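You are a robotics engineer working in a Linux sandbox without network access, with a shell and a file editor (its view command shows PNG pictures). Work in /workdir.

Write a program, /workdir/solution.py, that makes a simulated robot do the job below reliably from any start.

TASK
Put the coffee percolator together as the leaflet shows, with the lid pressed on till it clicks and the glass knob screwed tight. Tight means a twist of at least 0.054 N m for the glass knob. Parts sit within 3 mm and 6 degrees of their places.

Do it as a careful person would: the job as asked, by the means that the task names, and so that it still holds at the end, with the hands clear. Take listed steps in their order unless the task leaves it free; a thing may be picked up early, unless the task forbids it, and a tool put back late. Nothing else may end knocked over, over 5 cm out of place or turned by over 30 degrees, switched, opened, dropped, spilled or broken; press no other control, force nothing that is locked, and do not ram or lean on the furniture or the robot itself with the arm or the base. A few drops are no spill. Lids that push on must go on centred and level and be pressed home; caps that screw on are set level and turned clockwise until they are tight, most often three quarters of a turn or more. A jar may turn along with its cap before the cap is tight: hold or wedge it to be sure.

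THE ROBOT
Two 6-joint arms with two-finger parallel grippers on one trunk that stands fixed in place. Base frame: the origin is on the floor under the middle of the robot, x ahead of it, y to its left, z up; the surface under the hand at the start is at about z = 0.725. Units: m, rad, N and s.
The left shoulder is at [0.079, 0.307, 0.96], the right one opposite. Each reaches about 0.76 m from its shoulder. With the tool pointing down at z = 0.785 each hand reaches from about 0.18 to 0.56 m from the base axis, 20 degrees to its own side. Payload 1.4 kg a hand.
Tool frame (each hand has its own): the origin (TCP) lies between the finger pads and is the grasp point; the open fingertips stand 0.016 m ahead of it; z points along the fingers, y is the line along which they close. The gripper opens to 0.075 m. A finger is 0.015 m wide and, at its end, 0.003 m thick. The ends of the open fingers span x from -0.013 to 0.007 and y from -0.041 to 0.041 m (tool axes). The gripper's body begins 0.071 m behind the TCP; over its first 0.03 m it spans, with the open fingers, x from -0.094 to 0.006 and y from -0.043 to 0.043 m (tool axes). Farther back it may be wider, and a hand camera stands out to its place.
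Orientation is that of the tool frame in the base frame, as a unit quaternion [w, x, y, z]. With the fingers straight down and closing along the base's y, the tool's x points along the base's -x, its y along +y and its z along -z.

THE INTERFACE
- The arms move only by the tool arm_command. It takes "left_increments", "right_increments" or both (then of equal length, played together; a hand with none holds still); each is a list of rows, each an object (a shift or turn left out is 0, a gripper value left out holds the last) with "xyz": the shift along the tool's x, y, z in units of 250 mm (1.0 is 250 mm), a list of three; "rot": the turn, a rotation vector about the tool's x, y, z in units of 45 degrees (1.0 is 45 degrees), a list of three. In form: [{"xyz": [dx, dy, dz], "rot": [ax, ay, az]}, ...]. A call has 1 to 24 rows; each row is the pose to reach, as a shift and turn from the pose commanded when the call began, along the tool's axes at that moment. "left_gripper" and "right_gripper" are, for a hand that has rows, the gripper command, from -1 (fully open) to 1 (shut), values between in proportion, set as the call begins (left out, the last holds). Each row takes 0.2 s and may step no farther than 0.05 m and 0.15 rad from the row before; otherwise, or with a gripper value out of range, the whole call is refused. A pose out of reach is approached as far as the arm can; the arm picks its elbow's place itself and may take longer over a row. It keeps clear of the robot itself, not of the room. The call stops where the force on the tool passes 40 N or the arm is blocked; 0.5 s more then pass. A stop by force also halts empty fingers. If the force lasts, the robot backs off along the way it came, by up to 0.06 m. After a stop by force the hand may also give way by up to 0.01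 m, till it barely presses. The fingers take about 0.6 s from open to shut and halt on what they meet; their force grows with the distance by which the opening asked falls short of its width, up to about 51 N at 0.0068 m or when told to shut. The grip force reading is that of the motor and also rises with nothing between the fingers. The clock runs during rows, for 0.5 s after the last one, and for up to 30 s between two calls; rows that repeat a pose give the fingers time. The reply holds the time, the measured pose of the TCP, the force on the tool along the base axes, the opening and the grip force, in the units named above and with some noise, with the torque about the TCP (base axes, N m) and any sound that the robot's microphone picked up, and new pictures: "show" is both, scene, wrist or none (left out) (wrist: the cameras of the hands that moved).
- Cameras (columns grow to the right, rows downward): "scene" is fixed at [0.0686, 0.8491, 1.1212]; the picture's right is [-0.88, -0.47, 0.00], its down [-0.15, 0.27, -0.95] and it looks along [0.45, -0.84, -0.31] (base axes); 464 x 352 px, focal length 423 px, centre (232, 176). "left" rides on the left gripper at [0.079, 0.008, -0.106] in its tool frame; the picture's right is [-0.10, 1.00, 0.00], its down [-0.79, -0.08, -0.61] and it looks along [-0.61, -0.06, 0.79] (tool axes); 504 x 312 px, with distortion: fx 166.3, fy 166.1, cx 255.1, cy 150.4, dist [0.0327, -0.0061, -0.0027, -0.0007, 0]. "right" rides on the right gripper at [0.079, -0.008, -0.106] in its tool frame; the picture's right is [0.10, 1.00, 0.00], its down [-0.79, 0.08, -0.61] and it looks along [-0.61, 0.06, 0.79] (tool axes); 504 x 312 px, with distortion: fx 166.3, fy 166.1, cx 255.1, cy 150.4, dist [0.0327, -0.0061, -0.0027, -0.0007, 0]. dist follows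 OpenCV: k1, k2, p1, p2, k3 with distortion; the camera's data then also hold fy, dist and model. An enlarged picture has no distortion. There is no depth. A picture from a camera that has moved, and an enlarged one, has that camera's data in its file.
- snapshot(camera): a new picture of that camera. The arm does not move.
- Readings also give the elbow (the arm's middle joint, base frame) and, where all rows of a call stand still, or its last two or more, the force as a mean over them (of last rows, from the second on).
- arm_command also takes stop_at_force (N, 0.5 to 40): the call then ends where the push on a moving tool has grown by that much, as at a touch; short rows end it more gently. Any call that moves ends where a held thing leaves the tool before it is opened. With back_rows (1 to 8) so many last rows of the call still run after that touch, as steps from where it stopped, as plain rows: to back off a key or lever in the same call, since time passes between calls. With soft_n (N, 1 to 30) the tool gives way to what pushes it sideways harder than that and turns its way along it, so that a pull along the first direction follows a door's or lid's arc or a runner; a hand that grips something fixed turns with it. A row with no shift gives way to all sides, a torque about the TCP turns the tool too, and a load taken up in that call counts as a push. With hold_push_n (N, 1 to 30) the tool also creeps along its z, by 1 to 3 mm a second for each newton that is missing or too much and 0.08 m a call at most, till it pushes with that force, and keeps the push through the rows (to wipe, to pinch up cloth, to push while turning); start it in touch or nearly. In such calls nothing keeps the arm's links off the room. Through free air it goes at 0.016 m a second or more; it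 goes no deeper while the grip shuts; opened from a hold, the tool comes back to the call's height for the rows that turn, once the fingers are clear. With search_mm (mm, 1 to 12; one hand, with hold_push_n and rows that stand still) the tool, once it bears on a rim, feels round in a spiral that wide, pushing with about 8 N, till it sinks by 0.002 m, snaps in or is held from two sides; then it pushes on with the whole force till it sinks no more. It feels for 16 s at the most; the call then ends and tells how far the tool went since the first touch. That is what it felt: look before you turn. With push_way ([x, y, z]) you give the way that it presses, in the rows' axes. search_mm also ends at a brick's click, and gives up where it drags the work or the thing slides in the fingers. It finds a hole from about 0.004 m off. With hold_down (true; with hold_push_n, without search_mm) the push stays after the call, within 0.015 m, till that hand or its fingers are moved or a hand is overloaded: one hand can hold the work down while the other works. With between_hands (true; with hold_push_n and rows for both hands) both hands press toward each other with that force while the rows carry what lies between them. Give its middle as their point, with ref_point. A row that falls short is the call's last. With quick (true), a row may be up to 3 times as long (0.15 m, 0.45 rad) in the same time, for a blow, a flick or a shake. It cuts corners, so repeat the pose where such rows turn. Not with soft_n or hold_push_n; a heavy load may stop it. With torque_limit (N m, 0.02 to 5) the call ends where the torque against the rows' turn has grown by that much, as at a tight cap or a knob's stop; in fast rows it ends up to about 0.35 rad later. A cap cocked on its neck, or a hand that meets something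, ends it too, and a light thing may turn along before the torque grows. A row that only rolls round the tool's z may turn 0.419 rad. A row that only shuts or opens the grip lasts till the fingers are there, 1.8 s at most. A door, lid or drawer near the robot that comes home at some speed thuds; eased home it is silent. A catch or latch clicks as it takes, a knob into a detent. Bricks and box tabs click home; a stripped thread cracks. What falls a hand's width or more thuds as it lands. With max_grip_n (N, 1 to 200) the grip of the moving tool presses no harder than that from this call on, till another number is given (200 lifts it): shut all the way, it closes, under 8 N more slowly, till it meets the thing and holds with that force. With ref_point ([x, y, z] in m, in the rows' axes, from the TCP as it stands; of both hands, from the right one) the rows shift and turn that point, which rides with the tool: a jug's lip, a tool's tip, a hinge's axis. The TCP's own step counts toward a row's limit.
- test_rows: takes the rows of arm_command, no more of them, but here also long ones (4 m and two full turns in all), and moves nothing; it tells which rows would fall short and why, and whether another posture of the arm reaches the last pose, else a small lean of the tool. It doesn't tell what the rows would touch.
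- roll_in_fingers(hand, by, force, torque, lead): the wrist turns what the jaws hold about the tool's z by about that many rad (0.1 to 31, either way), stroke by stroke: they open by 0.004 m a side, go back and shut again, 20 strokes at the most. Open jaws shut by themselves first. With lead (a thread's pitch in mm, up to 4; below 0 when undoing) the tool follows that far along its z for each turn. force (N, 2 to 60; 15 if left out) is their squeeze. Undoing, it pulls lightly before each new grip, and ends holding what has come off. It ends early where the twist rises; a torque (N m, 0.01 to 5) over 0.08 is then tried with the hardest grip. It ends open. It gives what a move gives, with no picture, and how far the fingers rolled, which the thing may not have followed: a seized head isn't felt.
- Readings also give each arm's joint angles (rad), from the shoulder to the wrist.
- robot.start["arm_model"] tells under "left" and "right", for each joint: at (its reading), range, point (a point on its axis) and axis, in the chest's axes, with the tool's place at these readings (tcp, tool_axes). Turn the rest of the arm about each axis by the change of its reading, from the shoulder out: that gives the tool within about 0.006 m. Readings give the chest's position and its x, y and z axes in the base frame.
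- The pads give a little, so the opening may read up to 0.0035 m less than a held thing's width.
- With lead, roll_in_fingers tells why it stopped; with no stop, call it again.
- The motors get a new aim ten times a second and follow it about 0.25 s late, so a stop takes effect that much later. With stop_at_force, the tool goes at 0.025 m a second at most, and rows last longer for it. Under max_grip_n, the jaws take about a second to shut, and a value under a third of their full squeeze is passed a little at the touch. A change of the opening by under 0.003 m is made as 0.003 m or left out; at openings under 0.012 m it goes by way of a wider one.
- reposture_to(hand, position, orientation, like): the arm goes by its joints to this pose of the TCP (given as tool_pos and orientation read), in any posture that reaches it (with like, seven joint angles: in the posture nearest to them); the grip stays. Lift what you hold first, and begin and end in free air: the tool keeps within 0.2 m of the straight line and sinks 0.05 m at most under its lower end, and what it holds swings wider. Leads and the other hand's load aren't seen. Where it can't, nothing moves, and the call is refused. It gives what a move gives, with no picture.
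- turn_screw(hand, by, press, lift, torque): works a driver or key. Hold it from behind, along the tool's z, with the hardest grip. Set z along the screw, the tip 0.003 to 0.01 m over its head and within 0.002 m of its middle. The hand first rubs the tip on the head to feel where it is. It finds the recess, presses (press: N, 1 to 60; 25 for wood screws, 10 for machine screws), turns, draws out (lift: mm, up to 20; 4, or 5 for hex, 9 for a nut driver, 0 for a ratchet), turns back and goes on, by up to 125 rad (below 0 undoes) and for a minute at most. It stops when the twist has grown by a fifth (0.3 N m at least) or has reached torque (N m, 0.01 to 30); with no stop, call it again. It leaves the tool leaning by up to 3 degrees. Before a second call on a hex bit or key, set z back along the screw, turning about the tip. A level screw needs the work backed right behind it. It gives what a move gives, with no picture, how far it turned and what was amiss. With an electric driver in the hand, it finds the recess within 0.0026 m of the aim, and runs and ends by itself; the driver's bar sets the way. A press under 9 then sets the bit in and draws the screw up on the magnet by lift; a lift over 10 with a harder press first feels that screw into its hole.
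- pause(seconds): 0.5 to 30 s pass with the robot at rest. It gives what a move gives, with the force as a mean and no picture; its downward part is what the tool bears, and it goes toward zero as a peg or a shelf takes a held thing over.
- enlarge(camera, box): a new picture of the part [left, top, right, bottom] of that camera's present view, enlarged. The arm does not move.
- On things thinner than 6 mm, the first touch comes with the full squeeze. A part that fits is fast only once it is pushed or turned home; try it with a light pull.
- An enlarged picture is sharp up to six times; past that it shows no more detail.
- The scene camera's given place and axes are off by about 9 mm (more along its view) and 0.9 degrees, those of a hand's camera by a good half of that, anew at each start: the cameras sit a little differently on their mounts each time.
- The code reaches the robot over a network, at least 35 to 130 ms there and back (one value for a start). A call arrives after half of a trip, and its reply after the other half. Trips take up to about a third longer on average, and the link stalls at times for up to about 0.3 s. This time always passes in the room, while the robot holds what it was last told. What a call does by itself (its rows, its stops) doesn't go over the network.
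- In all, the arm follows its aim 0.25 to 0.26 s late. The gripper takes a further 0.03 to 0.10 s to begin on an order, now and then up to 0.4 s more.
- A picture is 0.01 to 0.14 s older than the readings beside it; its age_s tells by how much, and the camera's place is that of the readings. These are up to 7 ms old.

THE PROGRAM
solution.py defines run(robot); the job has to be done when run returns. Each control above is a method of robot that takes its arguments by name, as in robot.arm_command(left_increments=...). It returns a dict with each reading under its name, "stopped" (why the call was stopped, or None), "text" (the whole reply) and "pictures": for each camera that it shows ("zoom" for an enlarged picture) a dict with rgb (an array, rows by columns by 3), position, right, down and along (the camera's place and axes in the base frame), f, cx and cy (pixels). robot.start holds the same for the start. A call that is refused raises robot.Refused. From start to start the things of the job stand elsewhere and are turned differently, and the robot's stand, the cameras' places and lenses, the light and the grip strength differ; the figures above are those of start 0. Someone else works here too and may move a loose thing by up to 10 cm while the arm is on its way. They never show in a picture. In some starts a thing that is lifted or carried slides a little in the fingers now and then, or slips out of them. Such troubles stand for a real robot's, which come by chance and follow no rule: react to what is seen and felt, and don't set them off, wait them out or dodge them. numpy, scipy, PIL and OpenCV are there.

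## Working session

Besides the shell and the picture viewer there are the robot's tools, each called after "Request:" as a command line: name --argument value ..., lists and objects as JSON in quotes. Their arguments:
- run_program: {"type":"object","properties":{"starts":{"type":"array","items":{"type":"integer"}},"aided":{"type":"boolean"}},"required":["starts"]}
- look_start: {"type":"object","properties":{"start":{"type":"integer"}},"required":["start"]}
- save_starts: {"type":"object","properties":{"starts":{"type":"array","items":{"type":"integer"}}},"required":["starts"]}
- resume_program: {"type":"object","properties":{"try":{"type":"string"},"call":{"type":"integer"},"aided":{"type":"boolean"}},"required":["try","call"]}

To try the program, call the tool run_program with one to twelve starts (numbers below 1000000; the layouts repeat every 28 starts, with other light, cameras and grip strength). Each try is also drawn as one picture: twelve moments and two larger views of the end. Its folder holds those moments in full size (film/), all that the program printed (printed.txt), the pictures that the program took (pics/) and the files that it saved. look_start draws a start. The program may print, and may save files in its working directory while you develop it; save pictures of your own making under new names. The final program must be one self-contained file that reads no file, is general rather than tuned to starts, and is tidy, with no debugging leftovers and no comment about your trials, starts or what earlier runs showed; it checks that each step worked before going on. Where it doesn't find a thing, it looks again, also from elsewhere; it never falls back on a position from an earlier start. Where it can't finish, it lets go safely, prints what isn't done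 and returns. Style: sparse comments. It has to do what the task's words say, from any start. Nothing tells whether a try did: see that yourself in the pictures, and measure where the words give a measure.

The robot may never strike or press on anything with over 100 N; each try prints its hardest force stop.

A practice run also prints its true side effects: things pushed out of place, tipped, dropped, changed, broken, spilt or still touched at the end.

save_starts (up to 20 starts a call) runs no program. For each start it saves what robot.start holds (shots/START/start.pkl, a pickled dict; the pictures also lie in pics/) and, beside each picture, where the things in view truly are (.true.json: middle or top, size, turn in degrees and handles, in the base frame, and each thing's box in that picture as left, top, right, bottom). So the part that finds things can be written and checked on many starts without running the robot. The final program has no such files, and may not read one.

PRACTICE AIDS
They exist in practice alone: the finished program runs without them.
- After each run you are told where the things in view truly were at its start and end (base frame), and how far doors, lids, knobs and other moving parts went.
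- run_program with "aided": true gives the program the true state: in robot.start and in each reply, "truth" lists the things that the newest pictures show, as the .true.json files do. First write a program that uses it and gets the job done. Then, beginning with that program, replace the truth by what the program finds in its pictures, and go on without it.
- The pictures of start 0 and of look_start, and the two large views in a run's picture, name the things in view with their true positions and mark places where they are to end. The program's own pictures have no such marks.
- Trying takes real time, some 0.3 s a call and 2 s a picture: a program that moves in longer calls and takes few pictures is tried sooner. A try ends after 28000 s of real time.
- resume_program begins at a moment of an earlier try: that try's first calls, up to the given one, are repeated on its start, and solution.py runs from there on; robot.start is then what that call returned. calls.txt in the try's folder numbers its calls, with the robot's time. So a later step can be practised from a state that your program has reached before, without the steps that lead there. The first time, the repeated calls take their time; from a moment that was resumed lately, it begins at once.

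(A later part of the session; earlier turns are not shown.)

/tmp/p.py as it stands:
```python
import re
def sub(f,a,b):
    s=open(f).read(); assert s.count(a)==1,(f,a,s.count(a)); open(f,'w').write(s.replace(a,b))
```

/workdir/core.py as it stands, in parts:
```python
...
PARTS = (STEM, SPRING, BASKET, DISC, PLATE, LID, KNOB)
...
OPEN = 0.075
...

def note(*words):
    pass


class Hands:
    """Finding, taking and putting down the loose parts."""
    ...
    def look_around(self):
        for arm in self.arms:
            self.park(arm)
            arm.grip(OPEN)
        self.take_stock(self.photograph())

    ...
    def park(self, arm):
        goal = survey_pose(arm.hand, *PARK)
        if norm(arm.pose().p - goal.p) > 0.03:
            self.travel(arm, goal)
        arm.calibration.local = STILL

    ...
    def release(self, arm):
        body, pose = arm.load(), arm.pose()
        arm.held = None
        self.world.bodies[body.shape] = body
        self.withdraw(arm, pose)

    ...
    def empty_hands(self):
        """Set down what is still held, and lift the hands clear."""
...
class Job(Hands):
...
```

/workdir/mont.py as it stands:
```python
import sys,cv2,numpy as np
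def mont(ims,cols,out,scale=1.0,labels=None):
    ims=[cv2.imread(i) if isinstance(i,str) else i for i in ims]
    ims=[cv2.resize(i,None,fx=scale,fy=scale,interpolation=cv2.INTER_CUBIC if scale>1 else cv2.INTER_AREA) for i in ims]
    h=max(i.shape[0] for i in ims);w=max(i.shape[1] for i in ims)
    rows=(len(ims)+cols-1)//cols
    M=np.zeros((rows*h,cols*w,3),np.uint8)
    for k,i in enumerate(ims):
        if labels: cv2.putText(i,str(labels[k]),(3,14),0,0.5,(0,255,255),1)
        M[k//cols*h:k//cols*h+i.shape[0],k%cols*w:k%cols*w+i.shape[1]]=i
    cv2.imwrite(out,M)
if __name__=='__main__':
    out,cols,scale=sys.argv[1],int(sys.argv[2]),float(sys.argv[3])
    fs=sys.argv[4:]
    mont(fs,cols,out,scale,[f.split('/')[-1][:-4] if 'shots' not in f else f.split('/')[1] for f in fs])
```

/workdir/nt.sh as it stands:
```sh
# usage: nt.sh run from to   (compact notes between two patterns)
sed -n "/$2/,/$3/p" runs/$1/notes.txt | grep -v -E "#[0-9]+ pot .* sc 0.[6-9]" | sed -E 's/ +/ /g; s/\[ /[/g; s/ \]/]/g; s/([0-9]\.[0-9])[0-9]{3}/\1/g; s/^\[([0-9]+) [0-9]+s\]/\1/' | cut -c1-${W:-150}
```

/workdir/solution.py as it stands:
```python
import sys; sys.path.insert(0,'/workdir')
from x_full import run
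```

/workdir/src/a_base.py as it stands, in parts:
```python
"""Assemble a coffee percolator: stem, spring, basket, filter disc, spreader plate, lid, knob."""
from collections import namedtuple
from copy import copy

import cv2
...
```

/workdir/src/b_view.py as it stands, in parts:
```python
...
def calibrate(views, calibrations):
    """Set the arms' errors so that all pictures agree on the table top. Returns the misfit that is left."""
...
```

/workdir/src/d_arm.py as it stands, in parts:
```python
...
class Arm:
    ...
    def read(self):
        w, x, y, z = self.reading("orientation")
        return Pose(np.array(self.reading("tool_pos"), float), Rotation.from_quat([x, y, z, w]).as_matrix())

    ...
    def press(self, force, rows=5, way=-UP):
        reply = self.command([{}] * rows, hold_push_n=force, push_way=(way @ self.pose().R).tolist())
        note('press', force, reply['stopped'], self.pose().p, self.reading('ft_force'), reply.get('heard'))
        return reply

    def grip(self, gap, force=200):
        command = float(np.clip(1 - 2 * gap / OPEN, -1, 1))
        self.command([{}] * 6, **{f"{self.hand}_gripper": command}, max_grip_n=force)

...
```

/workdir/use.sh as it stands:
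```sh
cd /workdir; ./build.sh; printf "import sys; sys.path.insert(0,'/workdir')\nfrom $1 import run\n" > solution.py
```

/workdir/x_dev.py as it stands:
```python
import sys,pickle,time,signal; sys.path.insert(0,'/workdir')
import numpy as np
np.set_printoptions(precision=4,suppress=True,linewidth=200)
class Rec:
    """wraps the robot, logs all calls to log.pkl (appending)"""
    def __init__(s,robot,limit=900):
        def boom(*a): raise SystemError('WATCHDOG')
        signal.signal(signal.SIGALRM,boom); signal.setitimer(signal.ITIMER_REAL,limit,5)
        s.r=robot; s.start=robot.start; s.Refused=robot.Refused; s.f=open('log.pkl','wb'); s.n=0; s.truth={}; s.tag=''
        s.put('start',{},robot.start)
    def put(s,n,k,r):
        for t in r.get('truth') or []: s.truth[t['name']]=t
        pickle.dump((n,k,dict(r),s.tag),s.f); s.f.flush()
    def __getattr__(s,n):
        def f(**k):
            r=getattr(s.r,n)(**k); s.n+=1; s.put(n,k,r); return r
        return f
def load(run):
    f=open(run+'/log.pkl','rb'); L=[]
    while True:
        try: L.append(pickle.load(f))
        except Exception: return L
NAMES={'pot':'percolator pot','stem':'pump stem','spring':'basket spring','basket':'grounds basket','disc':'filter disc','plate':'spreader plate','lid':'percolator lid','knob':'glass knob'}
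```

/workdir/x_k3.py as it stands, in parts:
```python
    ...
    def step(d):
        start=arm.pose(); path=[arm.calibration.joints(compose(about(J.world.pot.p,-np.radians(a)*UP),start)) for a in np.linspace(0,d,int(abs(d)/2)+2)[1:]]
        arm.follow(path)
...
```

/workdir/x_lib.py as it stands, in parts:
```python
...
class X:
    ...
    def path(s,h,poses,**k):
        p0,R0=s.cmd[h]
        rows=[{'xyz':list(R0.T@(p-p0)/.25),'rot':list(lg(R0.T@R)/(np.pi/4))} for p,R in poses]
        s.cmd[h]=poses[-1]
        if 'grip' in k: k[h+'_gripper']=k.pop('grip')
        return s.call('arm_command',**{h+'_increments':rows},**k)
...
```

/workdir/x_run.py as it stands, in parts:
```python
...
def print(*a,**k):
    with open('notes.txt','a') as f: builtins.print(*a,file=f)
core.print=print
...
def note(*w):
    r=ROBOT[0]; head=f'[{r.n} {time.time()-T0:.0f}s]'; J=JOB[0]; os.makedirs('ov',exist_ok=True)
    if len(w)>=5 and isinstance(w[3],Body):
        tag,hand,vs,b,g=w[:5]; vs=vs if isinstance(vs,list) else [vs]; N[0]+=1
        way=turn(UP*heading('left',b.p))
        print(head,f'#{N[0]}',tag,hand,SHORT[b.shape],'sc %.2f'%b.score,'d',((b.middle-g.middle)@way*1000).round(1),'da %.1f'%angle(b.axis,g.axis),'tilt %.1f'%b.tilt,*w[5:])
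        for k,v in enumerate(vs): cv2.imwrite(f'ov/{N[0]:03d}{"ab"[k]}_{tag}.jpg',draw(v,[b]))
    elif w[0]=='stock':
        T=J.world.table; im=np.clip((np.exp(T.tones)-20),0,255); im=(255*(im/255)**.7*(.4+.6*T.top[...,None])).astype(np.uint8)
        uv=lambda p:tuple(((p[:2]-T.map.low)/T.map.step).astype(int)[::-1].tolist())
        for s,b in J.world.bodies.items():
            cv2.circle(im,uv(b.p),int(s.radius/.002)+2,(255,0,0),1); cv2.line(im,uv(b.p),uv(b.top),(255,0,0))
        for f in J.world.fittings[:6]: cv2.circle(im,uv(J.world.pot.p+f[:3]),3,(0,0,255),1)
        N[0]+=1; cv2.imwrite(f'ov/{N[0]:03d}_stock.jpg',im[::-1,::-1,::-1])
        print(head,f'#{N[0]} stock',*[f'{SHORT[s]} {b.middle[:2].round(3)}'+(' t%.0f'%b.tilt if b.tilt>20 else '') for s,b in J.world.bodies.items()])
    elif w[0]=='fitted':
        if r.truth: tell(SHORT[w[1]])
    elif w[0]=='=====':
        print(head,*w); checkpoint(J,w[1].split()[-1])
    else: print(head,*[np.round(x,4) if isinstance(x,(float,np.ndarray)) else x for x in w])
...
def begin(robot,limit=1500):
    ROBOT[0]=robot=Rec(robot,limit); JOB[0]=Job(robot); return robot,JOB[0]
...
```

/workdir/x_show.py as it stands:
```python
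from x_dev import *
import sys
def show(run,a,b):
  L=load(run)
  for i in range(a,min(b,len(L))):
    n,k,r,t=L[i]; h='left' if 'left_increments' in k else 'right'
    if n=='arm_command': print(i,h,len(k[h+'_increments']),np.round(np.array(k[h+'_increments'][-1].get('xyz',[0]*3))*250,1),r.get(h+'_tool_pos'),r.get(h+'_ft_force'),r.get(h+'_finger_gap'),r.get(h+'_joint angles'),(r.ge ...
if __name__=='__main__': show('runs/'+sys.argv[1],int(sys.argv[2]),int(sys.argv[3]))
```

```bash
cd /workdir && cat > src/i_run.py <<'EOF'

    def persist(self, step, *arguments):
        """Try a step until it works, taking stock after each failure."""
        for attempt in range(6):
            try:
                if attempt:
                    self.empty_hands()
                    self.look_around()
                return step(*arguments, attempt)
            except Exception as trouble:
                note('TROUBLE', trouble)
                last = trouble
        raise last

    def assemble(self):
        self.calibrate()
        for shape in PARTS:
            note('=====', shape.name)
            self.persist(self.install, shape)
            note('fitted', shape)
        note('=====', 'screw')
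        self.persist(self.screw_knob)

    def stand_back(self):
        """Set down what is still held, or else just let it go, and bring both hands clear."""
        with suppress(Exception):
            self.empty_hands()
        for arm in self.arms:
            with suppress(Exception):
                if arm.held:
                    arm.press(2, 24)
                    self.release(arm)
                self.park(arm)
            with suppress(Exception):
                arm.grip(OPEN)

    def undone(self):
        steps = [f"fitting the {shape.name}" for shape in PARTS if shape not in self.world.fitted]
        return steps + ["screwing the knob tight"] * (not self.tight)


def run(robot):
    job = Job(robot)
    try:
        job.assemble()
    except Exception as trouble:
        print(f"Stopped: {trouble}. Not done: {', '.join(job.undone())}.")
    else:
        print("The percolator is put together: the lid is pressed home and the knob is tight.")
    job.stand_back()
EOF
python3 - <<'EOF'
import sys; sys.path.insert(0,'/tmp')
from p import sub
sub('/workdir/src/a_base.py',"from collections import namedtuple\n","from collections import namedtuple\nfrom contextlib import suppress\n")
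sub('/workdir/x_dev.py',"def boom(*a): raise SystemError('WATCHDOG')","def boom(*a): raise KeyboardInterrupt('WATCHDOG')")
sub('/workdir/x_run.py',"    elif w[0]=='=====':","    elif w[0]=='TROUBLE':\n        print(head,*w); (not isinstance(w[1],Trouble)) and print(traceback.format_exc())\n    elif w[0]=='=====':")
EOF
cat > x_full.py <<'EOF'
from x_run import *
def run(robot):
    robot,J=begin(robot,3000)
    try: J.assemble(); builtins.print('done')
    except BaseException as e:
        print(traceback.format_exc()); builtins.print('FAILED',repr(e)[:150])
        if not isinstance(e,Exception): return
    J.stand_back()
    builtins.print('calls',robot.n,'troubles',open('notes.txt').read().count('TROUBLE'))
EOF
cat > final.py <<'EOF'
import re,glob
s=''.join(open(f).read() for f in sorted(glob.glob('/workdir/src/*.py')))
s=s.replace('def note(*words):\n    pass\n\n\n','')
s=''.join(l for l in s.splitlines(True) if not re.match(r'\s*note\(',l))
assert 'note(' not in s
open('/workdir/solution.py','w').write(s); compile(s,'s','exec'); print(len(s.splitlines()),'lines')
EOF
./use.sh x_full; python3 -c "import core"
```

```text
(no output)
```

Request:
run_program --starts '[9,5,2,8]' --aided true

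```text
start 9: the program ran to its end; ended at 749 s after 505 calls; force stops 0; side effects: none; picture: runs/022_start9/film.png
truly, at the start (base frame, m): percolator pot middle [0.519, 0.12, 0.792], turned 74.0 degrees; pump stem middle [0.429, 0.321, 0.804], turned -116.0 degrees; basket spring middle [0.363, -0.086, 0.741], turned -128.0 degrees; grounds basket middle [0.43, 0.445, 0.753], turned -175.0 degrees; filter disc middle [0.536, -0.252, 0.736], turned -4.0 degrees; spreader plate middle [0.55, 0.402, 0.742], turned -63.0 degrees; percolator lid middle [0.538, -0.135, 0.749], turned -105.0 degrees; glass knob middle [0.299, -0.161, 0.748], turned 85.0 degrees; teal prep board middle [0.412, -0.148, 0.729], turned -82.0 degrees; blue prep board middle [0.462, 0.354, 0.729], turned -91.0 degrees; yellow beaker middle [0.535, -0.4, 0.769], turned -90.0 degrees
truly, at the end (base frame, m): percolator pot middle [0.519, 0.119, 0.792], turned 74.0 degrees; pump stem middle [0.518, 0.118, 0.8], turned -144.0 degrees; grounds basket middle [0.43, 0.445, 0.753], turned -175.0 degrees; filter disc middle [0.536, -0.252, 0.736], turned -4.0 degrees; spreader plate middle [0.55, 0.402, 0.742], turned -63.0 degrees; percolator lid middle [0.538, -0.135, 0.749], turned -105.0 degrees; glass knob middle [0.299, -0.161, 0.748], turned 85.0 degrees; blue prep board middle [0.462, 0.354, 0.729], turned -91.0 degrees; yellow beaker middle [0.535, -0.4, 0.769], turned -90.0 degrees; teal prep board middle [0.412, -0.148, 0.729], turned -82.0 degrees; yellow beaker lid middle [0.525, -0.505, 0.735], turned -90.0 degrees; green beaker middle [0.63, -0.355, 0.769], turned -90.0 degrees; green beaker lid middle [0.525, -0.6, 0.735], turned -90.0 degrees
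FAILED Trouble('the spring is not where it was seen')
calls 505 troubles 6

start 5: the program ran to its end; ended at 805 s after 573 calls; force stops 0; side effects: none; picture: runs/022_start5/film.png
truly, at the start (base frame, m): percolator pot middle [0.437, 0.166, 0.792], turned -78.0 degrees; pump stem middle [0.565, 0.361, 0.804], turned -49.0 degrees; basket spring middle [0.355, -0.017, 0.741], turned 16.0 degrees; grounds basket middle [0.42, 0.369, 0.753], turned -23.0 degrees; filter disc middle [0.457, -0.041, 0.738], turned -54.0 degrees; spreader plate middle [0.477, 0.485, 0.742], turned 143.0 degrees; percolator lid middle [0.602, -0.01, 0.749], turned 110.0 degrees; glass knob middle [0.568, -0.161, 0.748], turned -126.0 degrees; yellow beaker middle [0.585, -0.35, 0.769], turned -90.0 degrees; yellow beaker lid middle [0.575, -0.455, 0.735], turned -90.0 degrees; green beaker lid middle [0.575, -0.55, 0.735], turned -90.0 degrees; purple beaker lid middle [0.575, -0.645, 0.735], turned -90.0 degrees
truly, at the end (base frame, m): percolator pot middle [0.438, 0.165, 0.792], turned -87.0 degrees; pump stem middle [0.437, 0.168, 0.8], turned -69.0 degrees; grounds basket middle [0.436, 0.167, 0.826], turned -50.0 degrees; spreader plate middle [0.437, 0.167, 0.849], turned 91.0 degrees; percolator lid middle [0.438, 0.168, 0.87], turned 123.0 degrees; glass knob middle [0.438, 0.168, 0.895], turned -90.0 degrees; blue prep board middle [0.519, 0.438, 0.729], turned -91.0 degrees; yellow beaker middle [0.585, -0.35, 0.769], turned -90.0 degrees; yellow beaker lid middle [0.575, -0.455, 0.735], turned -90.0 degrees; teal prep board middle [0.487, -0.102, 0.729], turned -84.0 degrees; green beaker lid middle [0.575, -0.55, 0.735], turned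 -90.0 degrees; green beaker middle [0.68, -0.305, 0.769], turned -90.0 degrees
done
calls 573 troubles 0

start 2: the program ran to its end; ended at 1174 s after 835 calls; force stops 0; side effects: none; picture: runs/022_start2/film.png
truly, at the start (base frame, m): percolator pot middle [0.541, 0.194, 0.792], turned -77.0 degrees; pump stem middle [0.507, 0.42, 0.804], turned 99.0 degrees; basket spring middle [0.294, 0.012, 0.733], turned 47.0 degrees; grounds basket middle [0.263, 0.347, 0.753], turned -177.0 degrees; filter disc middle [0.453, -0.15, 0.738], turned -55.0 degrees; spreader plate middle [0.346, 0.504, 0.742], turned 106.0 degrees; percolator lid middle [0.43, 0.002, 0.749], turned 88.0 degrees; glass knob middle [0.312, -0.134, 0.748], turned 151.0 degrees; teal prep board middle [0.444, -0.083, 0.729], turned -70.0 degrees; blue prep board middle [0.396, 0.431, 0.729], turned -87.0 degrees; yellow beaker middle [0.535, -0.35, 0.769], turned -90.0 degrees
truly, at the end (base frame, m): percolator pot middle [0.539, 0.193, 0.792], turned -76.0 degrees; spreader plate middle [0.538, 0.195, 0.849], turned 54.0 degrees; percolator lid middle [0.539, 0.196, 0.87], turned 118.0 degrees; glass knob middle [0.25, -0.147, 0.741], turned 70.0 degrees; blue prep board middle [0.396, 0.431, 0.729], turned -87.0 degrees; yellow beaker middle [0.535, -0.35, 0.769], turned -90.0 degrees; yellow beaker lid middle [0.525, -0.455, 0.735], turned -90.0 degrees; green beaker lid middle [0.525, -0.55, 0.735], turned -90.0 degrees; teal prep board middle [0.444, -0.083, 0.729], turned -70.0 degrees; green beaker middle [0.63, -0.305, 0.769], turned -90.0 degrees; purple beaker lid middle [0.525, -0.645, 0.735], turned -90.0 degrees
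FAILED Trouble('the grip on the knob missed')
calls 835 troubles 10

start 8: the program ran to its end; ended at 618 s after 403 calls; force stops 0; side effects: none; picture: runs/022_start8/film.png
truly, at the start (base frame, m): percolator pot middle [0.458, 0.106, 0.792], turned 31.0 degrees; pump stem middle [0.598, 0.285, 0.804], turned -140.0 degrees; basket spring middle [0.593, -0.266, 0.741], turned -13.0 degrees; grounds basket middle [0.343, 0.261, 0.751], turned 180.0 degrees; filter disc middle [0.384, -0.113, 0.738], turned -160.0 degrees; spreader plate middle [0.463, 0.472, 0.742], turned 109.0 degrees; percolator lid middle [0.62, -0.18, 0.749], turned 0.0 degrees; glass knob middle [0.336, -0.211, 0.748], turned -76.0 degrees; teal prep board middle [0.477, -0.17, 0.729], turned -86.0 degrees; blue prep board middle [0.494, 0.37, 0.729], turned -83.0 degrees; yellow beaker middle [0.585, -0.4, 0.769], turned -90.0 degrees
truly, at the end (base frame, m): percolator pot middle [0.458, 0.106, 0.792], turned 31.0 degrees; pump stem middle [0.455, 0.106, 0.8], turned -172.0 degrees; basket spring middle [0.347, -0.011, 0.733], turned 13.0 degrees; grounds basket middle [0.343, 0.261, 0.751], turned 180.0 degrees; filter disc middle [0.384, -0.113, 0.738], turned -160.0 degrees; spreader plate middle [0.463, 0.472, 0.742], turned 109.0 degrees; percolator lid middle [0.62, -0.18, 0.749], turned 0.0 degrees; glass knob middle [0.336, -0.211, 0.748], turned -76.0 degrees; blue prep board middle [0.494, 0.37, 0.729], turned -83.0 degrees; teal prep board middle [0.477, -0.17, 0.729], turned -86.0 degrees; yellow beaker middle [0.585, -0.4, 0.769], turned -90.0 degrees; yellow beaker lid middle [0.575, -0.505, 0.735], turned -90.0 degrees; green beaker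 middle [0.68, -0.355, 0.769], turned -90.0 degrees
FAILED Trouble('the grip on the spring missed')
calls 403 troubles 6
```

```bash
cd /workdir; W=140 ./nt.sh 022_start9 "= spring" XXX | head -90
```

```text
105 ===== spring
109 #21 examine left spring sc 0.71 d [10.2 8.3 0.8] da 2.1 tilt 2.1 [0.71 0.55]
112 #22 examine left spring sc 0.73 d [8.9 6.4 2.9] da 5.7 tilt 5.7 [0.73 0.72]
112 plan left 0 20 None
115 #23 sight left spring sc 0.77 d [-2.6 0.6 1.9] da 1.0 tilt 1.0
117 press 2 None [0.3 -0.0 0.7] [-1.1, 0.7, 1.8] None
117 felt 2.0
120 #24 sight left spring sc 0.87 d [0.4 0.1 0.2] da 0.4 tilt 0.4
123 gripped 14.6 [-0.6 -0.2 0.5]
125 #25 held left spring sc 0.86 d [0. -0.6 -1.6] da 2.1 tilt 2.1
132 #30 held left spring sc 0.75 d [-0.9 -0.1 1.6] da 2.9 tilt 3.1
132 #31 stem stem sc 0.65 d [0. -0.1 -0.1] da 0.1 tilt 0.3
137 #34 held left spring sc 0.63 d [0.2 -0.1 -1.] da 0.0 tilt 0.2
137 #35 stem stem sc 0.64 d [0. 0. 0.] da 0.1 tilt 0.4
137 aim [1.4 1.1] -0.4 0.1
142 #38 held left spring sc 0.62 d [-0.4 -0.3 -0.3] da 0.1 tilt 0.2
142 #39 stem stem sc 0.62 d [0.1 -0.1 -0.] da 0.2 tilt 0.5
142 aim [0.025 -0.0] -1.4 0.1
144 blocked 146.565 [1.6 -1.1 4.2] [5.5, -1.8, 5.8]
147 #42 held left spring sc 0.68 d [-0.8 -0.2 0.5] da 0.1 tilt 0.5
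147 #43 stem stem sc 0.63 d [-0.1 0.1 0.6] da 0.2 tilt 0.3
147 entered 149.4 [0.4 -0.4] 0.6
149 #44 held left spring sc 0.73 d [1.2 -0.8 -1.6] da 0.9 tilt 1.4
151 #45 held left spring sc 0.69 d [-0.1 -0. -0.2] da 1.9 tilt 3.5
155 #50 held left spring sc 0.51 d [-0.5 -0.2 0.3] da 0.0 tilt 3.5
155 #51 stem stem sc 0.66 d [0. -0. -0.6] da 0.1 tilt 0.3
159 #54 held left spring sc 0.51 d [-0.7 0.2 0.3] da 0.1 tilt 0.0
159 #55 stem stem sc 0.70 d [-0. -0.1 -0.] da 0.1 tilt 0.3
159 aim [0.7 1.1] 0.6 0.1
164 #58 held left spring sc 0.63 d [-1.1 0.4 3.1] da 1.4 tilt 1.4
164 #59 stem stem sc 0.64 d [0.1 0. 0.] da 0.1 tilt 0.4
164 aim [-0.0 1.379] 1.6 1.4
170 #62 held left spring sc 0.57 d [0.3 0.3 0.1] da 0.0 tilt 0.2
170 #63 stem stem sc 0.66 d [-0.2 -0. -0.1] da 0.2 tilt 0.2
170 aim [0.8 -0.5] 0.1 0.1
174 #66 held left spring sc 0.54 d [0.2 0.2 0.8] da 0.1 tilt 0.3
174 #67 stem stem sc 0.59 d [0.1 -0.1 0.1] da 0.1 tilt 0.2
174 aim [1.3 0.4] -1.0 0.2
178 #70 held left spring sc 0.65 d [2.1 -0.7 0.6] da 44.1 tilt 43.9
178 #71 stem stem sc 0.63 d [0.1 0. -0.5] da 0.2 tilt 0.3
178 aim [-2.738 1.4] 2.4 43.7
186 #74 held left spring sc 0.59 d [0. -0.7 -7.] da 0.7 tilt 0.7
186 #75 stem stem sc 0.75 d [-0.1 0.1 -0.] da 0.0 tilt 0.3
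186 aim [1.2 -0.3] -7.3 0.6
194 #78 held left spring sc 0.51 d [-4.9 1.2 1.9] da 28.7 tilt 28.6
194 #79 stem stem sc 0.73 d [-0. 0. 0.3] da 0.0 tilt 0.3
194 aim [-1.319 -0.5] 1.0 28.6
200 #82 held left spring sc 0.65 d [0.1 0.1 0.2] da 0.0 tilt 28.1
200 #83 stem stem sc 0.77 d [-0.1 -0.2 -0.6] da 0.2 tilt 0.3
200 entered 130.1 [-0.751 0.1] 28.1
202 #84 held left spring sc 0.57 d [-0. 0.1 0.3] da 0.1 tilt 28.0
204 #85 held left spring sc 0.48 d [0. -0. 0.3] da 0.1 tilt 28.1
208 #90 held left spring sc 0.56 d [-1.7 0.1 0.1] da 2.9 tilt 25.3
208 #91 stem stem sc 0.74 d [0.3 0.7 0.8] da 2.1 tilt 1.8
212 #94 held left spring sc 0.46 d [1.4 0.5 4.6] da 2.0 tilt 1.7
212 #95 stem stem sc 0.70 d [0.1 0.3 -0.] da 0.3 tilt 1.4
212 aim [3.6 1.4] 5.698 1.614
219 #98 held left spring sc 0.49 d [1.2 -0.6 -4.7] da 0.7 tilt 0.5
219 #99 stem stem sc 0.74 d [0. 0.1 -0.] da 0.2 tilt 1.3
219 aim [1.0 -1.6] -6.162 0.4
225 #102 held left spring sc 0.40 d [-0.5 0.1 0.5] da 0.0 tilt 0.1
225 #103 stem stem sc 0.69 d [0. 0.2 0.6] da 0.3 tilt 1.0
225 aim [0.4 -0.0] 0.4 0.1
231 #106 held left spring sc 0.42 d [-0.5 -0.2 0.2] da 0.1 tilt 0.3
231 #107 stem stem sc 0.69 d [-0.4 0.3 0.] da 0.2 tilt 0.8
231 entered 133.982 [0.9 -0.6] 0.3
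237 foot [2.2 1.4 89.6]
244 #112 seated spring sc 0.28 d [0.2 -0.9 2.8] da 1.9 tilt 1.9
244 TROUBLE the spring is not to be seen in the pot
275 #113 stock pot [0.516 0.117] stem [0.515 0.118] basket [0.434 0.438] lid [0.526 -0.14] disc [0.52 -0.254] plate [0.55 0.392] knob [0.292
282 #118 seated spring sc 0.31 d [-0. -1. 14.8] da 0.4 tilt 0.4
286 #119 examine left spring sc 0.28 d [-23.7 -9.3 0.2] da 89.9 tilt 89.9 [0.06 0.28]
289 #120 examine left spring sc 0.02 d [-44.6 13.4 -0.8] da 90.0 tilt 90.0 [0.02 0.02]
289 TROUBLE the spring is not where it was seen
319 #121 stock pot [0.517 0.113] stem [0.517 0.114] basket [0.434 0.438] lid [0.526 -0.138] disc [0.52 -0.254] plate [0.552 0.392] knob [0.2
326 #126 seated spring sc 0.29 d [0.3 -1.1 11.1] da 1.9 tilt 1.9
330 #127 examine left spring sc 0.19 d [-6.8 -21.1 -0.7] da 89.9 tilt 89.9 [0.1 0.19]
333 #128 examine left spring sc 0.46 d [-19.2 -36. -0.9] da 90.2 tilt 90.2 [0.28 0.46]
337 #129 examine right spring sc 0.35 d [28.8 -11.8 -3.3] da 8.9 tilt 8.9 [0.35 0.31]
340 #130 examine right spring sc 0.34 d [39.2 -28. 3.5] da 8.1 tilt 8.1 [0.34 0.34]
340 TROUBLE the spring is not where it was seen
370 #131 stock pot [0.516 0.115] stem [0.516 0.116] basket [0.434 0.438] lid [0.526 -0.14] disc [0.52 -0.254] plate [0.55 0.392] knob [0.294
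374 #132 examine left spring sc 0.25 d [-17.4 20.5 -0.3] da 89.8 tilt 89.8 [0.04 0.25]
377 #133 examine left spring sc 0.46 d [-31.8 -5.6 -1.9] da 90.0 tilt 90.0 [0.19 0.46]
381 #134 examine right spring sc 0.23 d [0.6 -21.8 -2.7] da 90.8 tilt 90.8 [0.2 0.23]
384 #135 examine right spring sc 0.31 d [6.9 -36.1 -2.3] da 90.0 tilt 90.0 [0.17 0.31]
388 #136 examine left spring sc 0.25 d [10.1 3.4 -0.7] da 90.0 tilt 90.0 [0.16 0.25]
391 #137 examine left spring sc 0.13 d [16. 4.7 -0.9] da 90.1 tilt 90.1 [0.13 0.13]
391 TROUBLE the spring is not where it was seen
421 #138 stock pot [0.516 0.115] stem [0.516 0.116] basket [0.434 0.438] lid [0.526 -0.14] disc [0.52 -0.254] plate [0.55 0.392] knob [0.292
```

```bash
cd /workdir && W=140 ./nt.sh 022_start8 "= spring" XXX | head -70
```

```text
99 ===== spring
103 #20 examine right spring sc 0.68 d [-1.3 -0.7 1.9] da 3.9 tilt 3.9 [0.68 0.65]
106 #21 examine right spring sc 0.69 d [-2.3 -4.7 4.9] da 2.6 tilt 2.6 [0.69 0.65]
106 plan right 0 45 (array([0.352, -0.016, 0.725]), array([0., 0., 1.]))
109 #22 sight right spring sc 0.81 d [-2.5 -3.1 2.8] da 0.8 tilt 0.8
111 press 2 None [0.5 -0.2 0.75] [-1.6, -0.4, 2.7] None
111 felt 2.148
113 #23 sight right spring sc 0.84 d [-4.4 -3.8 0.6] da 1.1 tilt 1.1
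117 gripped 13.9 [0.1 -0.2 -0.5]
119 #24 held right spring sc 0.82 d [-0.1 0.2 0.] da 0.1 tilt 0.2
121 #25 held right spring sc 0.74 d [-0.2 -0.1 -0.1] da 0.1 tilt 0.6
123 press 2 None [0.3 -0.0 0.748] [-1.5, -1.1, 4.5] None
123 put down [2.495 2.2 1.3]
129 #26 examine left spring sc 0.75 d [2.1 6.1 -2.9] da 0.8 tilt 0.8 [0.75 0.52]
132 #27 examine left spring sc 0.79 d [1.7 6.9 -0.9] da 3.9 tilt 3.9 [0.79 0.62]
132 plan left 0 20 None
135 #28 sight left spring sc 0.82 d [-0.4 -0.8 0.4] da 1.7 tilt 1.7
137 press 2 None [0.3 -0.0 0.7] [-0.3, 0.7, 1.6] None
137 felt 3.909
139 #29 sight left spring sc 0.87 d [-2.4 -0.9 -2.3] da 1.4 tilt 1.4
142 gripped 0.0 [0.4 0.3 0.001]
142 TROUBLE the grip on the spring missed
172 #30 stock pot [0.47 0.099] stem [0.47 0.1] basket [0.354 0.256] lid [0.628 -0.19] disc [0.394 -0.118] plate [0.48 0.464] knob [0.346 -0.
177 #31 examine left spring sc 0.77 d [-4.3 9.4 -1.5] da 3.7 tilt 3.7 [0.77 0.59]
180 #32 examine left spring sc 0.71 d [-3.5 9.4 -1.8] da 3.9 tilt 3.9 [0.71 0.63]
180 plan left 0 20 None
183 #33 sight left spring sc 0.80 d [2.5 -0.6 -2.4] da 2.1 tilt 2.1
185 press 2 None [0.353 -0.0 0.7] [-2.1, 1.3, 1.0] None
185 felt 3.7
187 #34 sight left spring sc 0.88 d [-2. 0.3 -2.4] da 1.3 tilt 1.3
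190 gripped 0.0 [-0.8 0.0 0.3]
190 TROUBLE the grip on the spring missed
220 #35 stock pot [0.47 0.101] stem [0.47 0.102] basket [0.354 0.256] lid [0.628 -0.19] disc [0.394 -0.12] plate [0.48 0.464] knob [0.352 -0
227 #40 seated spring sc 0.35 d [-0.4 -0.7 -4.5] da 3.4 tilt 3.4
231 #41 examine left spring sc 0.70 d [-0.1 12. -0.5] da 2.7 tilt 2.7 [0.7 0.56]
234 #42 examine left spring sc 0.73 d [0. 10.8 -0.8] da 3.1 tilt 3.1 [0.73 0.66]
234 plan left 0 20 None
237 #43 sight left spring sc 0.83 d [2.2 2.1 0.9] da 1.6 tilt 1.6
239 press 2 None [0.3 -0.0 0.7] [-0.1, -0.6, 0.4] None
239 felt 5.5
241 #44 sight left spring sc 0.88 d [-3.2 -1.1 -2.5] da 2.3 tilt 2.3
244 gripped 0.0 [-0.0 -0.0 1.8]
244 TROUBLE the grip on the spring missed
274 #45 stock pot [0.469 0.101] stem [0.47 0.102] basket [0.354 0.256] lid [0.628 -0.19] disc [0.394 -0.118] plate [0.48 0.464] knob [0.348 
279 #46 examine left spring sc 0.76 d [-5.7 9.3 -0.5] da 4.2 tilt 4.2 [0.76 0.56]
282 #47 examine left spring sc 0.80 d [-4.6 8.9 -1.9] da 3.7 tilt 3.7 [0.8 0.63]
282 plan left 0 20 None
287 #48 sight left spring sc 0.82 d [-1.8 -1.1 1.4] da 2.0 tilt 2.0
289 press 2 None [0.3 -0.0 0.7] [0.6, 1.3, 0.7] None
289 felt 5.0
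291 #49 sight left spring sc 0.86 d [-2.1 -1.2 -3.3] da 1.3 tilt 1.3
294 gripped 0.0 [-0.0 0.012 -0.1]
294 TROUBLE the grip on the spring missed
324 #50 stock pot [0.47 0.102] stem [0.47 0.102] basket [0.354 0.256] lid [0.628 -0.19] disc [0.394 -0.12] plate [0.48 0.464] knob [0.346 -0
331 #55 seated spring sc 0.32 d [-0.2 -0.3 -2.5] da 1.2 tilt 1.2
335 #56 examine left spring sc 0.73 d [-1.3 11.1 -1.2] da 1.3 tilt 1.3 [0.73 0.54]
338 #57 examine left spring sc 0.74 d [-1.2 10. -0.8] da 4.3 tilt 4.3 [0.74 0.7]
338 plan left 0 20 None
342 #58 sight left spring sc 0.84 d [2.2 2.3 0.8] da 1.8 tilt 1.8
344 press 2 None [0.3 -0.0 0.7] [-0.9, 0.1, 0.7] None
344 felt 4.9
346 #59 sight left spring sc 0.89 d [-2.5 -2.9 -2.6] da 2.3 tilt 2.3
349 gripped 0.0 [0.0 -0.1 2.3]
349 TROUBLE the grip on the spring missed
379 #60 stock pot [0.469 0.101] stem [0.47 0.102] basket [0.354 0.256] lid [0.628 -0.19] disc [0.394 -0.12] plate [0.48 0.464] knob [0.35 -0
384 #61 examine left spring sc 0.77 d [-4. 8.1 -0.5] da 3.7 tilt 3.7 [0.77 0.56]
387 #62 examine left spring sc 0.72 d [-2.4 9.2 -2.8] da 2.2 tilt 2.2 [0.72 0.62]
387 plan left 0 20 None
390 #63 sight left spring sc 0.81 d [0.1 0.1 0.1] da 2.5 tilt 2.5
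392 press 2 None [0.3 -0.0 0.7] [-0.7, 0.7, 1.3] None
```

```bash
cd /workdir && python3 x_show.py 022_start8 132 145; python3 mont.py /tmp/m.png 3 0.9 runs/022_start8/ov/02[689]* runs/022_start8/ov/02[34]* ; ls runs/022_start8/pics | sed -n 40,75p | tr '\n' ' '
```

```text
133 left 7 [53.1  7.2  5.2] [0.3383, 0.0098, 0.7925] [1.1, -0.9, -1.3] 0.0751 [0.817, 0.611, 0.0, 1.791, 0.478, 1.67, 0.286]  
134 left 6 [0 0 0] [0.3387, 0.0102, 0.7929] [0.0, 0.4, -1.1] 0.0288 [0.815, 0.611, 0.0, 1.789, 0.482, 1.67, 0.29]  
136 left 8 [ 4.9 -0.6 41.6] [0.3445, 0.0071, 0.7521] [-0.9, 2.0, 0.9] 0.0288 [0.813, 0.721, 0.0, 1.792, 0.367, 1.679, 0.288]  
137 left 9 [0 0 0] [0.3444, 0.008, 0.7441] [-0.3, 0.7, 1.6] 0.0288 [0.812, 0.738, 0.0, 1.801, 0.34, 1.679, 0.286]  
138 left 2 [ -5.2  -0.  -22.7] [0.3434, 0.0084, 0.7662] [-0.6, 1.0, -1.4] 0.0288 [0.813, 0.688, 0.0, 1.784, 0.417, 1.677, 0.286]  
140 left 4 [ 7.3 -0.6 12.3] [0.3403, 0.0096, 0.7546] [0.6, 0.9, 0.8] 0.0288 [0.815, 0.703, 0.0, 1.81, 0.372, 1.677, 0.286]  
141 left 1 [0.5 0.1 1.1] [0.3406, 0.0101, 0.7527] [-0.3, -0.3, 1.1] 0.0288 [0.815, 0.709, 0.0, 1.81, 0.368, 1.677, 0.286]  
142 left 6 [0 0 0] [0.3405, 0.0103, 0.7524] [-1.5, 0.0, 0.4] 0.0 [0.815, 0.709, 0.0, 1.81, 0.368, 1.677, 0.286]  
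143 left 6 [0 0 0] [0.3403, 0.0098, 0.7523] [-0.9, 1.2, 0.6] 0.0101 [0.815, 0.71, 0.0, 1.81, 0.368, 1.677, 0.286]  
144 left 6 [ -5.8   1.6 -39.6] [0.3357, 0.0123, 0.7912] [0.2, 0.4, -1.8] 0.0101 [0.819, 0.606, 0.0, 1.805, 0.478, 1.677, 0.288]  
040_left.png 041_right.json 041_right.png 044_left.json 044_left.png 045_right.json 045_right.png 051_zoom.json 051_zoom.png 054_zoom.json 054_zoom.png 057_zoom.json 057_zoom.png 063_zoom.json 063_zoom.png 066_zoom.json 066_zoom.png 070_zoom.json 070_zoom.png 071_zoom.json 071_zoom.png 072_zoom.json 072_zoom.png 085_zoom.json 085_zoom.png 095_zoom.json 095_zoom.png 105_zoom.json 105_zoom.png 110_zoom.json 110_zoom.png 115_zoom.json 115_zoom.png 116_zoom.json 116_zoom.png 117_zoom.json 
```

View /tmp/m.png

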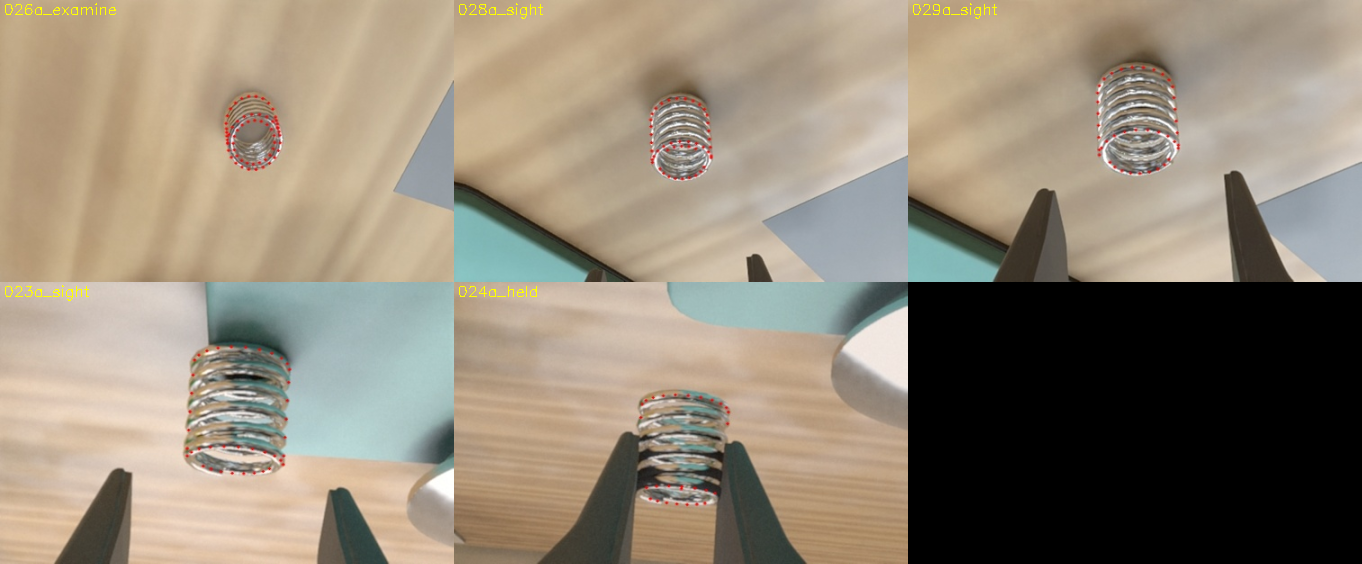

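```bash
cd /workdir && cat > /tmp/pr.py <<'EOF'
import sys,glob; sys.path.insert(0,'/workdir')
from x_dev import *
for run in sorted(glob.glob('runs/022_*'))+sorted(glob.glob('runs/019_*')):
    L=load(run)
    for i,(n,k,r,t) in enumerate(L):
        if k.get('hold_push_n') and k['hold_push_n']<5:
            h='left' if 'left_increments' in k else 'right'
            prev=next(x[2] for x in L[i-1::-1] if h+'_tool_pos' in x[2])
            print(run[5:],i,h,k['hold_push_n'],len(k[h+'_increments']),'dt %.1f'%(r['time_s']-prev['time_s']),((np.array(r[h+'_tool_pos'])-prev[h+'_tool_pos'])*1000).round(1),r[h+'_tool_pos'][2],prev[h+'_ft_force'],r[h+'_ft_force'])
L=load('runs/022_start8'); print(L[137][2]['text'])
EOF
python3 /tmp/pr.py; python3 mont.py /tmp/m.png 6 0.5 runs/022_start9/ov/0{38,42,44,62,66,70,74,78,82}* runs/022_start9/ov/{102,106,112}*
```

```text
022_start2 143 left 2 9 dt 2.4 [-0.1  0.2 -7.9] 0.7419 [-0.7, 1.0, 1.3] [-0.3, 0.1, 1.4]
022_start2 191 left 2 9 dt 2.4 [-0.2 -0.2 -7.4] 0.7449 [-0.7, -0.3, 1.8] [0.5, 0.6, 1.8]
022_start2 247 left 2 9 dt 2.4 [ 0.2  0.  -6.9] 0.7414 [-1.9, 1.1, 2.2] [-0.2, -0.4, 1.7]
022_start2 529 left 2 5 dt 4.2 [ 0.1  0.2 -4.4] 0.8896 [-6.0, 0.9, -2.0] [0.9, -0.3, -1.1]
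022_start2 531 left 2 20 dt 4.5 [ 1.2 -0.2  2.5] 0.8857 [-1.0, 0.2, 18.0] [-3.5, 0.8, 3.2]
022_start5 125 left 2 9 dt 2.4 [ 0.3  0.  -8.4] 0.7529 [-0.4, 0.7, -0.3] [-0.4, -0.1, 0.6]
022_start5 363 right 2 8 dt 2.2 [ 0.9  0.6 -7.4] 0.7781 [-3.3, -1.5, 0.5] [-1.5, -0.6, 3.1]
022_start5 398 left 2 5 dt 4.4 [-0.2 -0.1 -1. ] 0.8949 [1.6, -0.8, 0.0] [-0.6, 1.0, 1.3]
022_start5 400 left 2 20 dt 4.5 [ 0.9 -0.3  2.2] 0.8889 [-2.5, 0.9, 16.1] [-4.4, 1.5, -0.3]
022_start5 424 right 2 8 dt 2.2 [ 1.1  1.8 -7.3] 0.764 [0.8, 0.9, -0.2] [-0.3, -0.6, -0.7]
022_start5 468 left 3 5 dt 2.5 [ 0.3  0.3 -0.9] 0.9093 [3.0, -2.4, -3.4] [-2.6, 2.7, 0.9]
022_start8 111 right 2 9 dt 2.3 [ 0.7 -0.1 -8.7] 0.7444 [-4.6, -1.0, 2.8] [-1.6, -0.4, 2.7]
022_start8 123 right 2 8 dt 2.3 [  2.5   1.9 -11. ] 0.7432 [-0.5, -1.6, 2.3] [-1.5, -1.1, 4.5]
022_start8 137 left 2 9 dt 2.5 [-0.1  0.9 -8. ] 0.7441 [-0.9, 2.0, 0.9] [-0.3, 0.7, 1.6]
022_start8 185 left 2 9 dt 2.4 [-0.3 -0.2 -7.4] 0.7441 [-0.7, 0.7, 1.2] [-2.1, 1.3, 1.0]
022_start8 239 left 2 9 dt 2.3 [-0.1  0.1 -7.3] 0.742 [-1.3, -0.1, 0.5] [-0.1, -0.6, 0.4]
022_start8 289 left 2 9 dt 2.3 [ 0.   0.1 -7.3] 0.7453 [-1.0, 0.8, 1.1] [0.6, 1.3, 0.7]
022_start8 344 left 2 9 dt 2.3 [ 0.2  0.3 -6.6] 0.7416 [-2.9, 1.7, 1.7] [-0.9, 0.1, 0.7]
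022_start8 392 left 2 9 dt 2.4 [ 0.1  0.2 -8.1] 0.7451 [-0.3, 0.7, 1.5] [-0.7, 0.7, 1.3]
022_start9 117 left 2 9 dt 2.5 [  0.3   0.8 -10. ] 0.752 [0.9, -0.4, 2.0] [-1.1, 0.7, 1.8]
019_start2 89 left 2 8 dt 2.2 [  2.6 -21.5  -2.2] 0.8811 [3.7, 4.2, 16.9] [1.0, 1.9, 2.6]
019_start7 453 right 2 8 dt 2.2 [-0.7  0.  -6.3] 0.7824 [-0.2, -0.2, -0.2] [0.1, 0.5, 0.2]
019_start7 494 left 2 5 dt 3.2 [-0.5  0.4 -4.4] 0.8989 [4.7, -3.8, 1.1] [-2.7, 0.8, -0.1]
019_start7 496 left 2 20 dt 4.6 [ 0.8 -0.6  2.3] 0.8968 [-2.8, 1.6, 16.1] [-6.0, 2.5, 0.4]
019_start7 536 left 3 5 dt 2.5 [-0.2  0.1 -0.6] 0.9174 [-0.2, -0.7, 3.3] [-3.2, 0.8, 3.4]
019_start9 276 right 2 8 dt 2.2 [  2.1   3.4 -11.3] 0.7487 [-1.8, -1.5, 0.9] [-2.2, -1.5, 5.2]
time_s: 213.1
left_tool_pos: [0.3444, 0.008, 0.7441]
left_orientation: [0.14, 0.251, 0.958, -0.023]
left_ft_force: [-0.3, 0.7, 1.6]
left_mean force: [-0.7, 0.43, 1.52]
left_moment: [0.06, 0.07, 0.06]
left_finger_gap: 0.0288
left_finger_force: 0.0
left_joint angles: [0.812, 0.738, 0.0, 1.801, 0.34, 1.679, 0.286]
left_elbow: [0.1958, 0.1571, 1.155]
right_tool_pos: [0.2908, -0.3446, 0.9796]
right_orientation: [0.028, 0.064, 0.997, 0.013]
right_ft_force: [0.1, -1.5, 0.7]
right_mean force: [0.33, -0.04, 0.01]
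right_moment: [0.03, -0.02, -0.03]
right_finger_gap: 0.0229
right_finger_force: 0.1
right_joint angles: [-0.202, -0.023, 0.0, 1.841, 1.271, 1.536, -0.073]
right_elbow: [0.074, -0.303, 1.2241]
left joints allow a turn about the tool's z of: [2.443, -1.745]
chest position: [-0.0001, -0.0001, 0.9599]
chest axes: [[1.0, 0.0, 0.0], [0.0, 1.0, 0.0], [0.0, 0.0, 1.0]]
```

View /tmp/m.png

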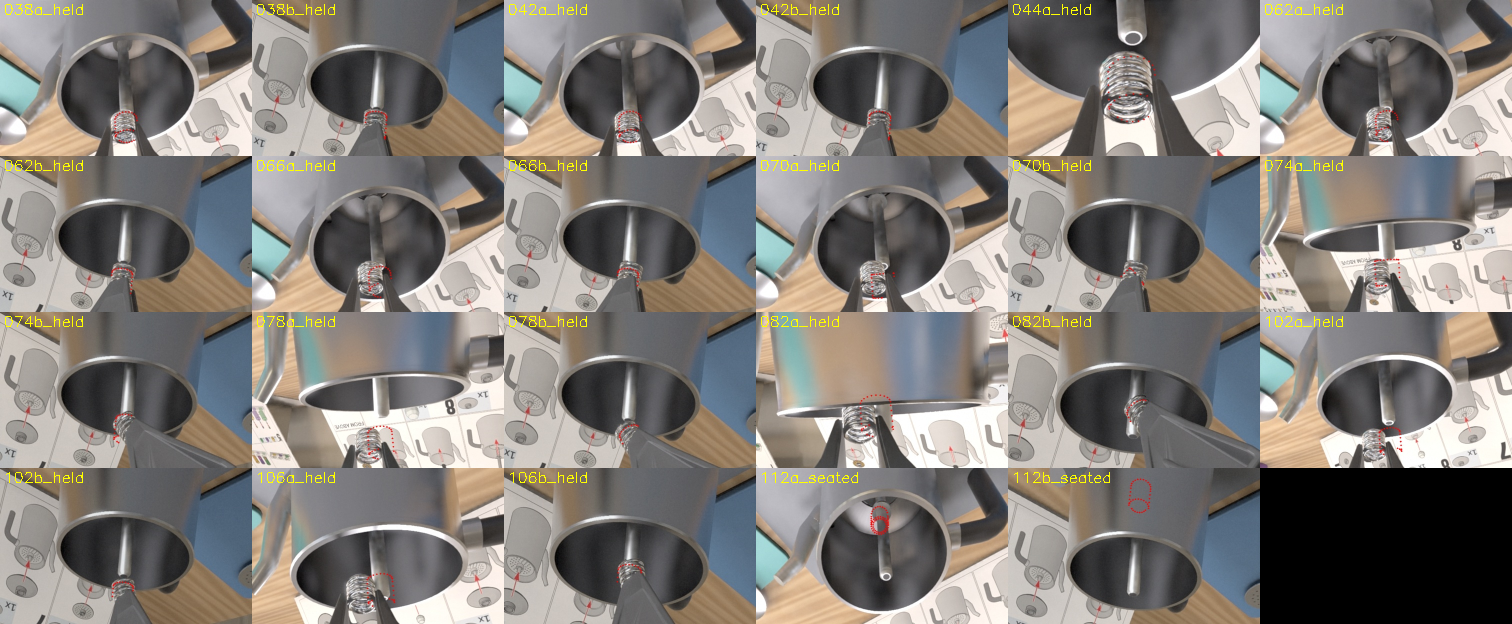

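```bash
cd /workdir && python3 - <<'EOF'
import cv2,glob,numpy as np
rows=[]
for ab in 'ab':
    r=[]
    for n in ['030','034','038','042','062']:
        im=cv2.imread(glob.glob(f'runs/022_start9/ov/{n}{ab}*')[0]); h,w=im.shape[:2]
        red=(im[...,2]>200)&(im[...,1]<70)&(im[...,0]<70); ys,xs=np.nonzero(red); cy,cx=int(np.median(ys)),int(np.median(xs))
        c=cv2.getRectSubPix(im,(100,130),(cx,cy-10)); r.append(cv2.resize(c,None,fx=3,fy=3,interpolation=cv2.INTER_CUBIC))
    rows.append(np.hstack(r))
cv2.imwrite('/tmp/m.png',np.vstack(rows)); print(im.shape)
EOF
python3 x_show.py 022_start9 137 149
```

```text
(313, 504, 3)
138 left 1 [ 0.2 -1.  -0.3] [0.5135, 0.1182, 0.9016] [0.5, -0.8, 0.3] 0.0146 [0.387, 0.805, 0.0, 1.0, 1.051, 1.539, -0.188]  
139 left 1 [-0.2  0.1 -0.8] [0.5137, 0.1183, 0.902] [-1.4, -0.4, -1.1] 0.0146 [0.387, 0.805, 0.0, 0.998, 1.052, 1.539, -0.19]  
140 left 1 [-0.1  0.  -0.6] [0.5137, 0.1183, 0.9021] [-1.0, 0.5, -0.7] 0.0146 [0.387, 0.805, 0.0, 0.998, 1.052, 1.539, -0.19]  
143 left 2 [ 1.3 -0.1  4.4] [0.512, 0.1189, 0.8975] [-1.2, 1.0, -1.1] 0.0146 [0.387, 0.798, 0.0, 1.028, 1.031, 1.539, -0.19]  
144 left 2 [-0.3  0.3  4.9] [0.5153, 0.1172, 0.8971] [5.5, -1.8, 5.8] 0.0146 [0.391, 0.801, 0.0, 1.026, 1.019, 1.546, -0.188]  
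145 left 2 [-1.6  0.2 -5. ] [0.5141, 0.1179, 0.8994] [-1.5, 1.4, -0.5] 0.0146 [0.389, 0.803, 0.0, 1.014, 1.037, 1.546, -0.19]  
148 left 2 [ -3.1   0.4 -10.1] [0.5146, 0.1185, 0.9096] [-2.9, 0.6, -0.8] 0.0146 [0.387, 0.806, 0.0, 0.967, 1.08, 1.546, -0.19]  
```

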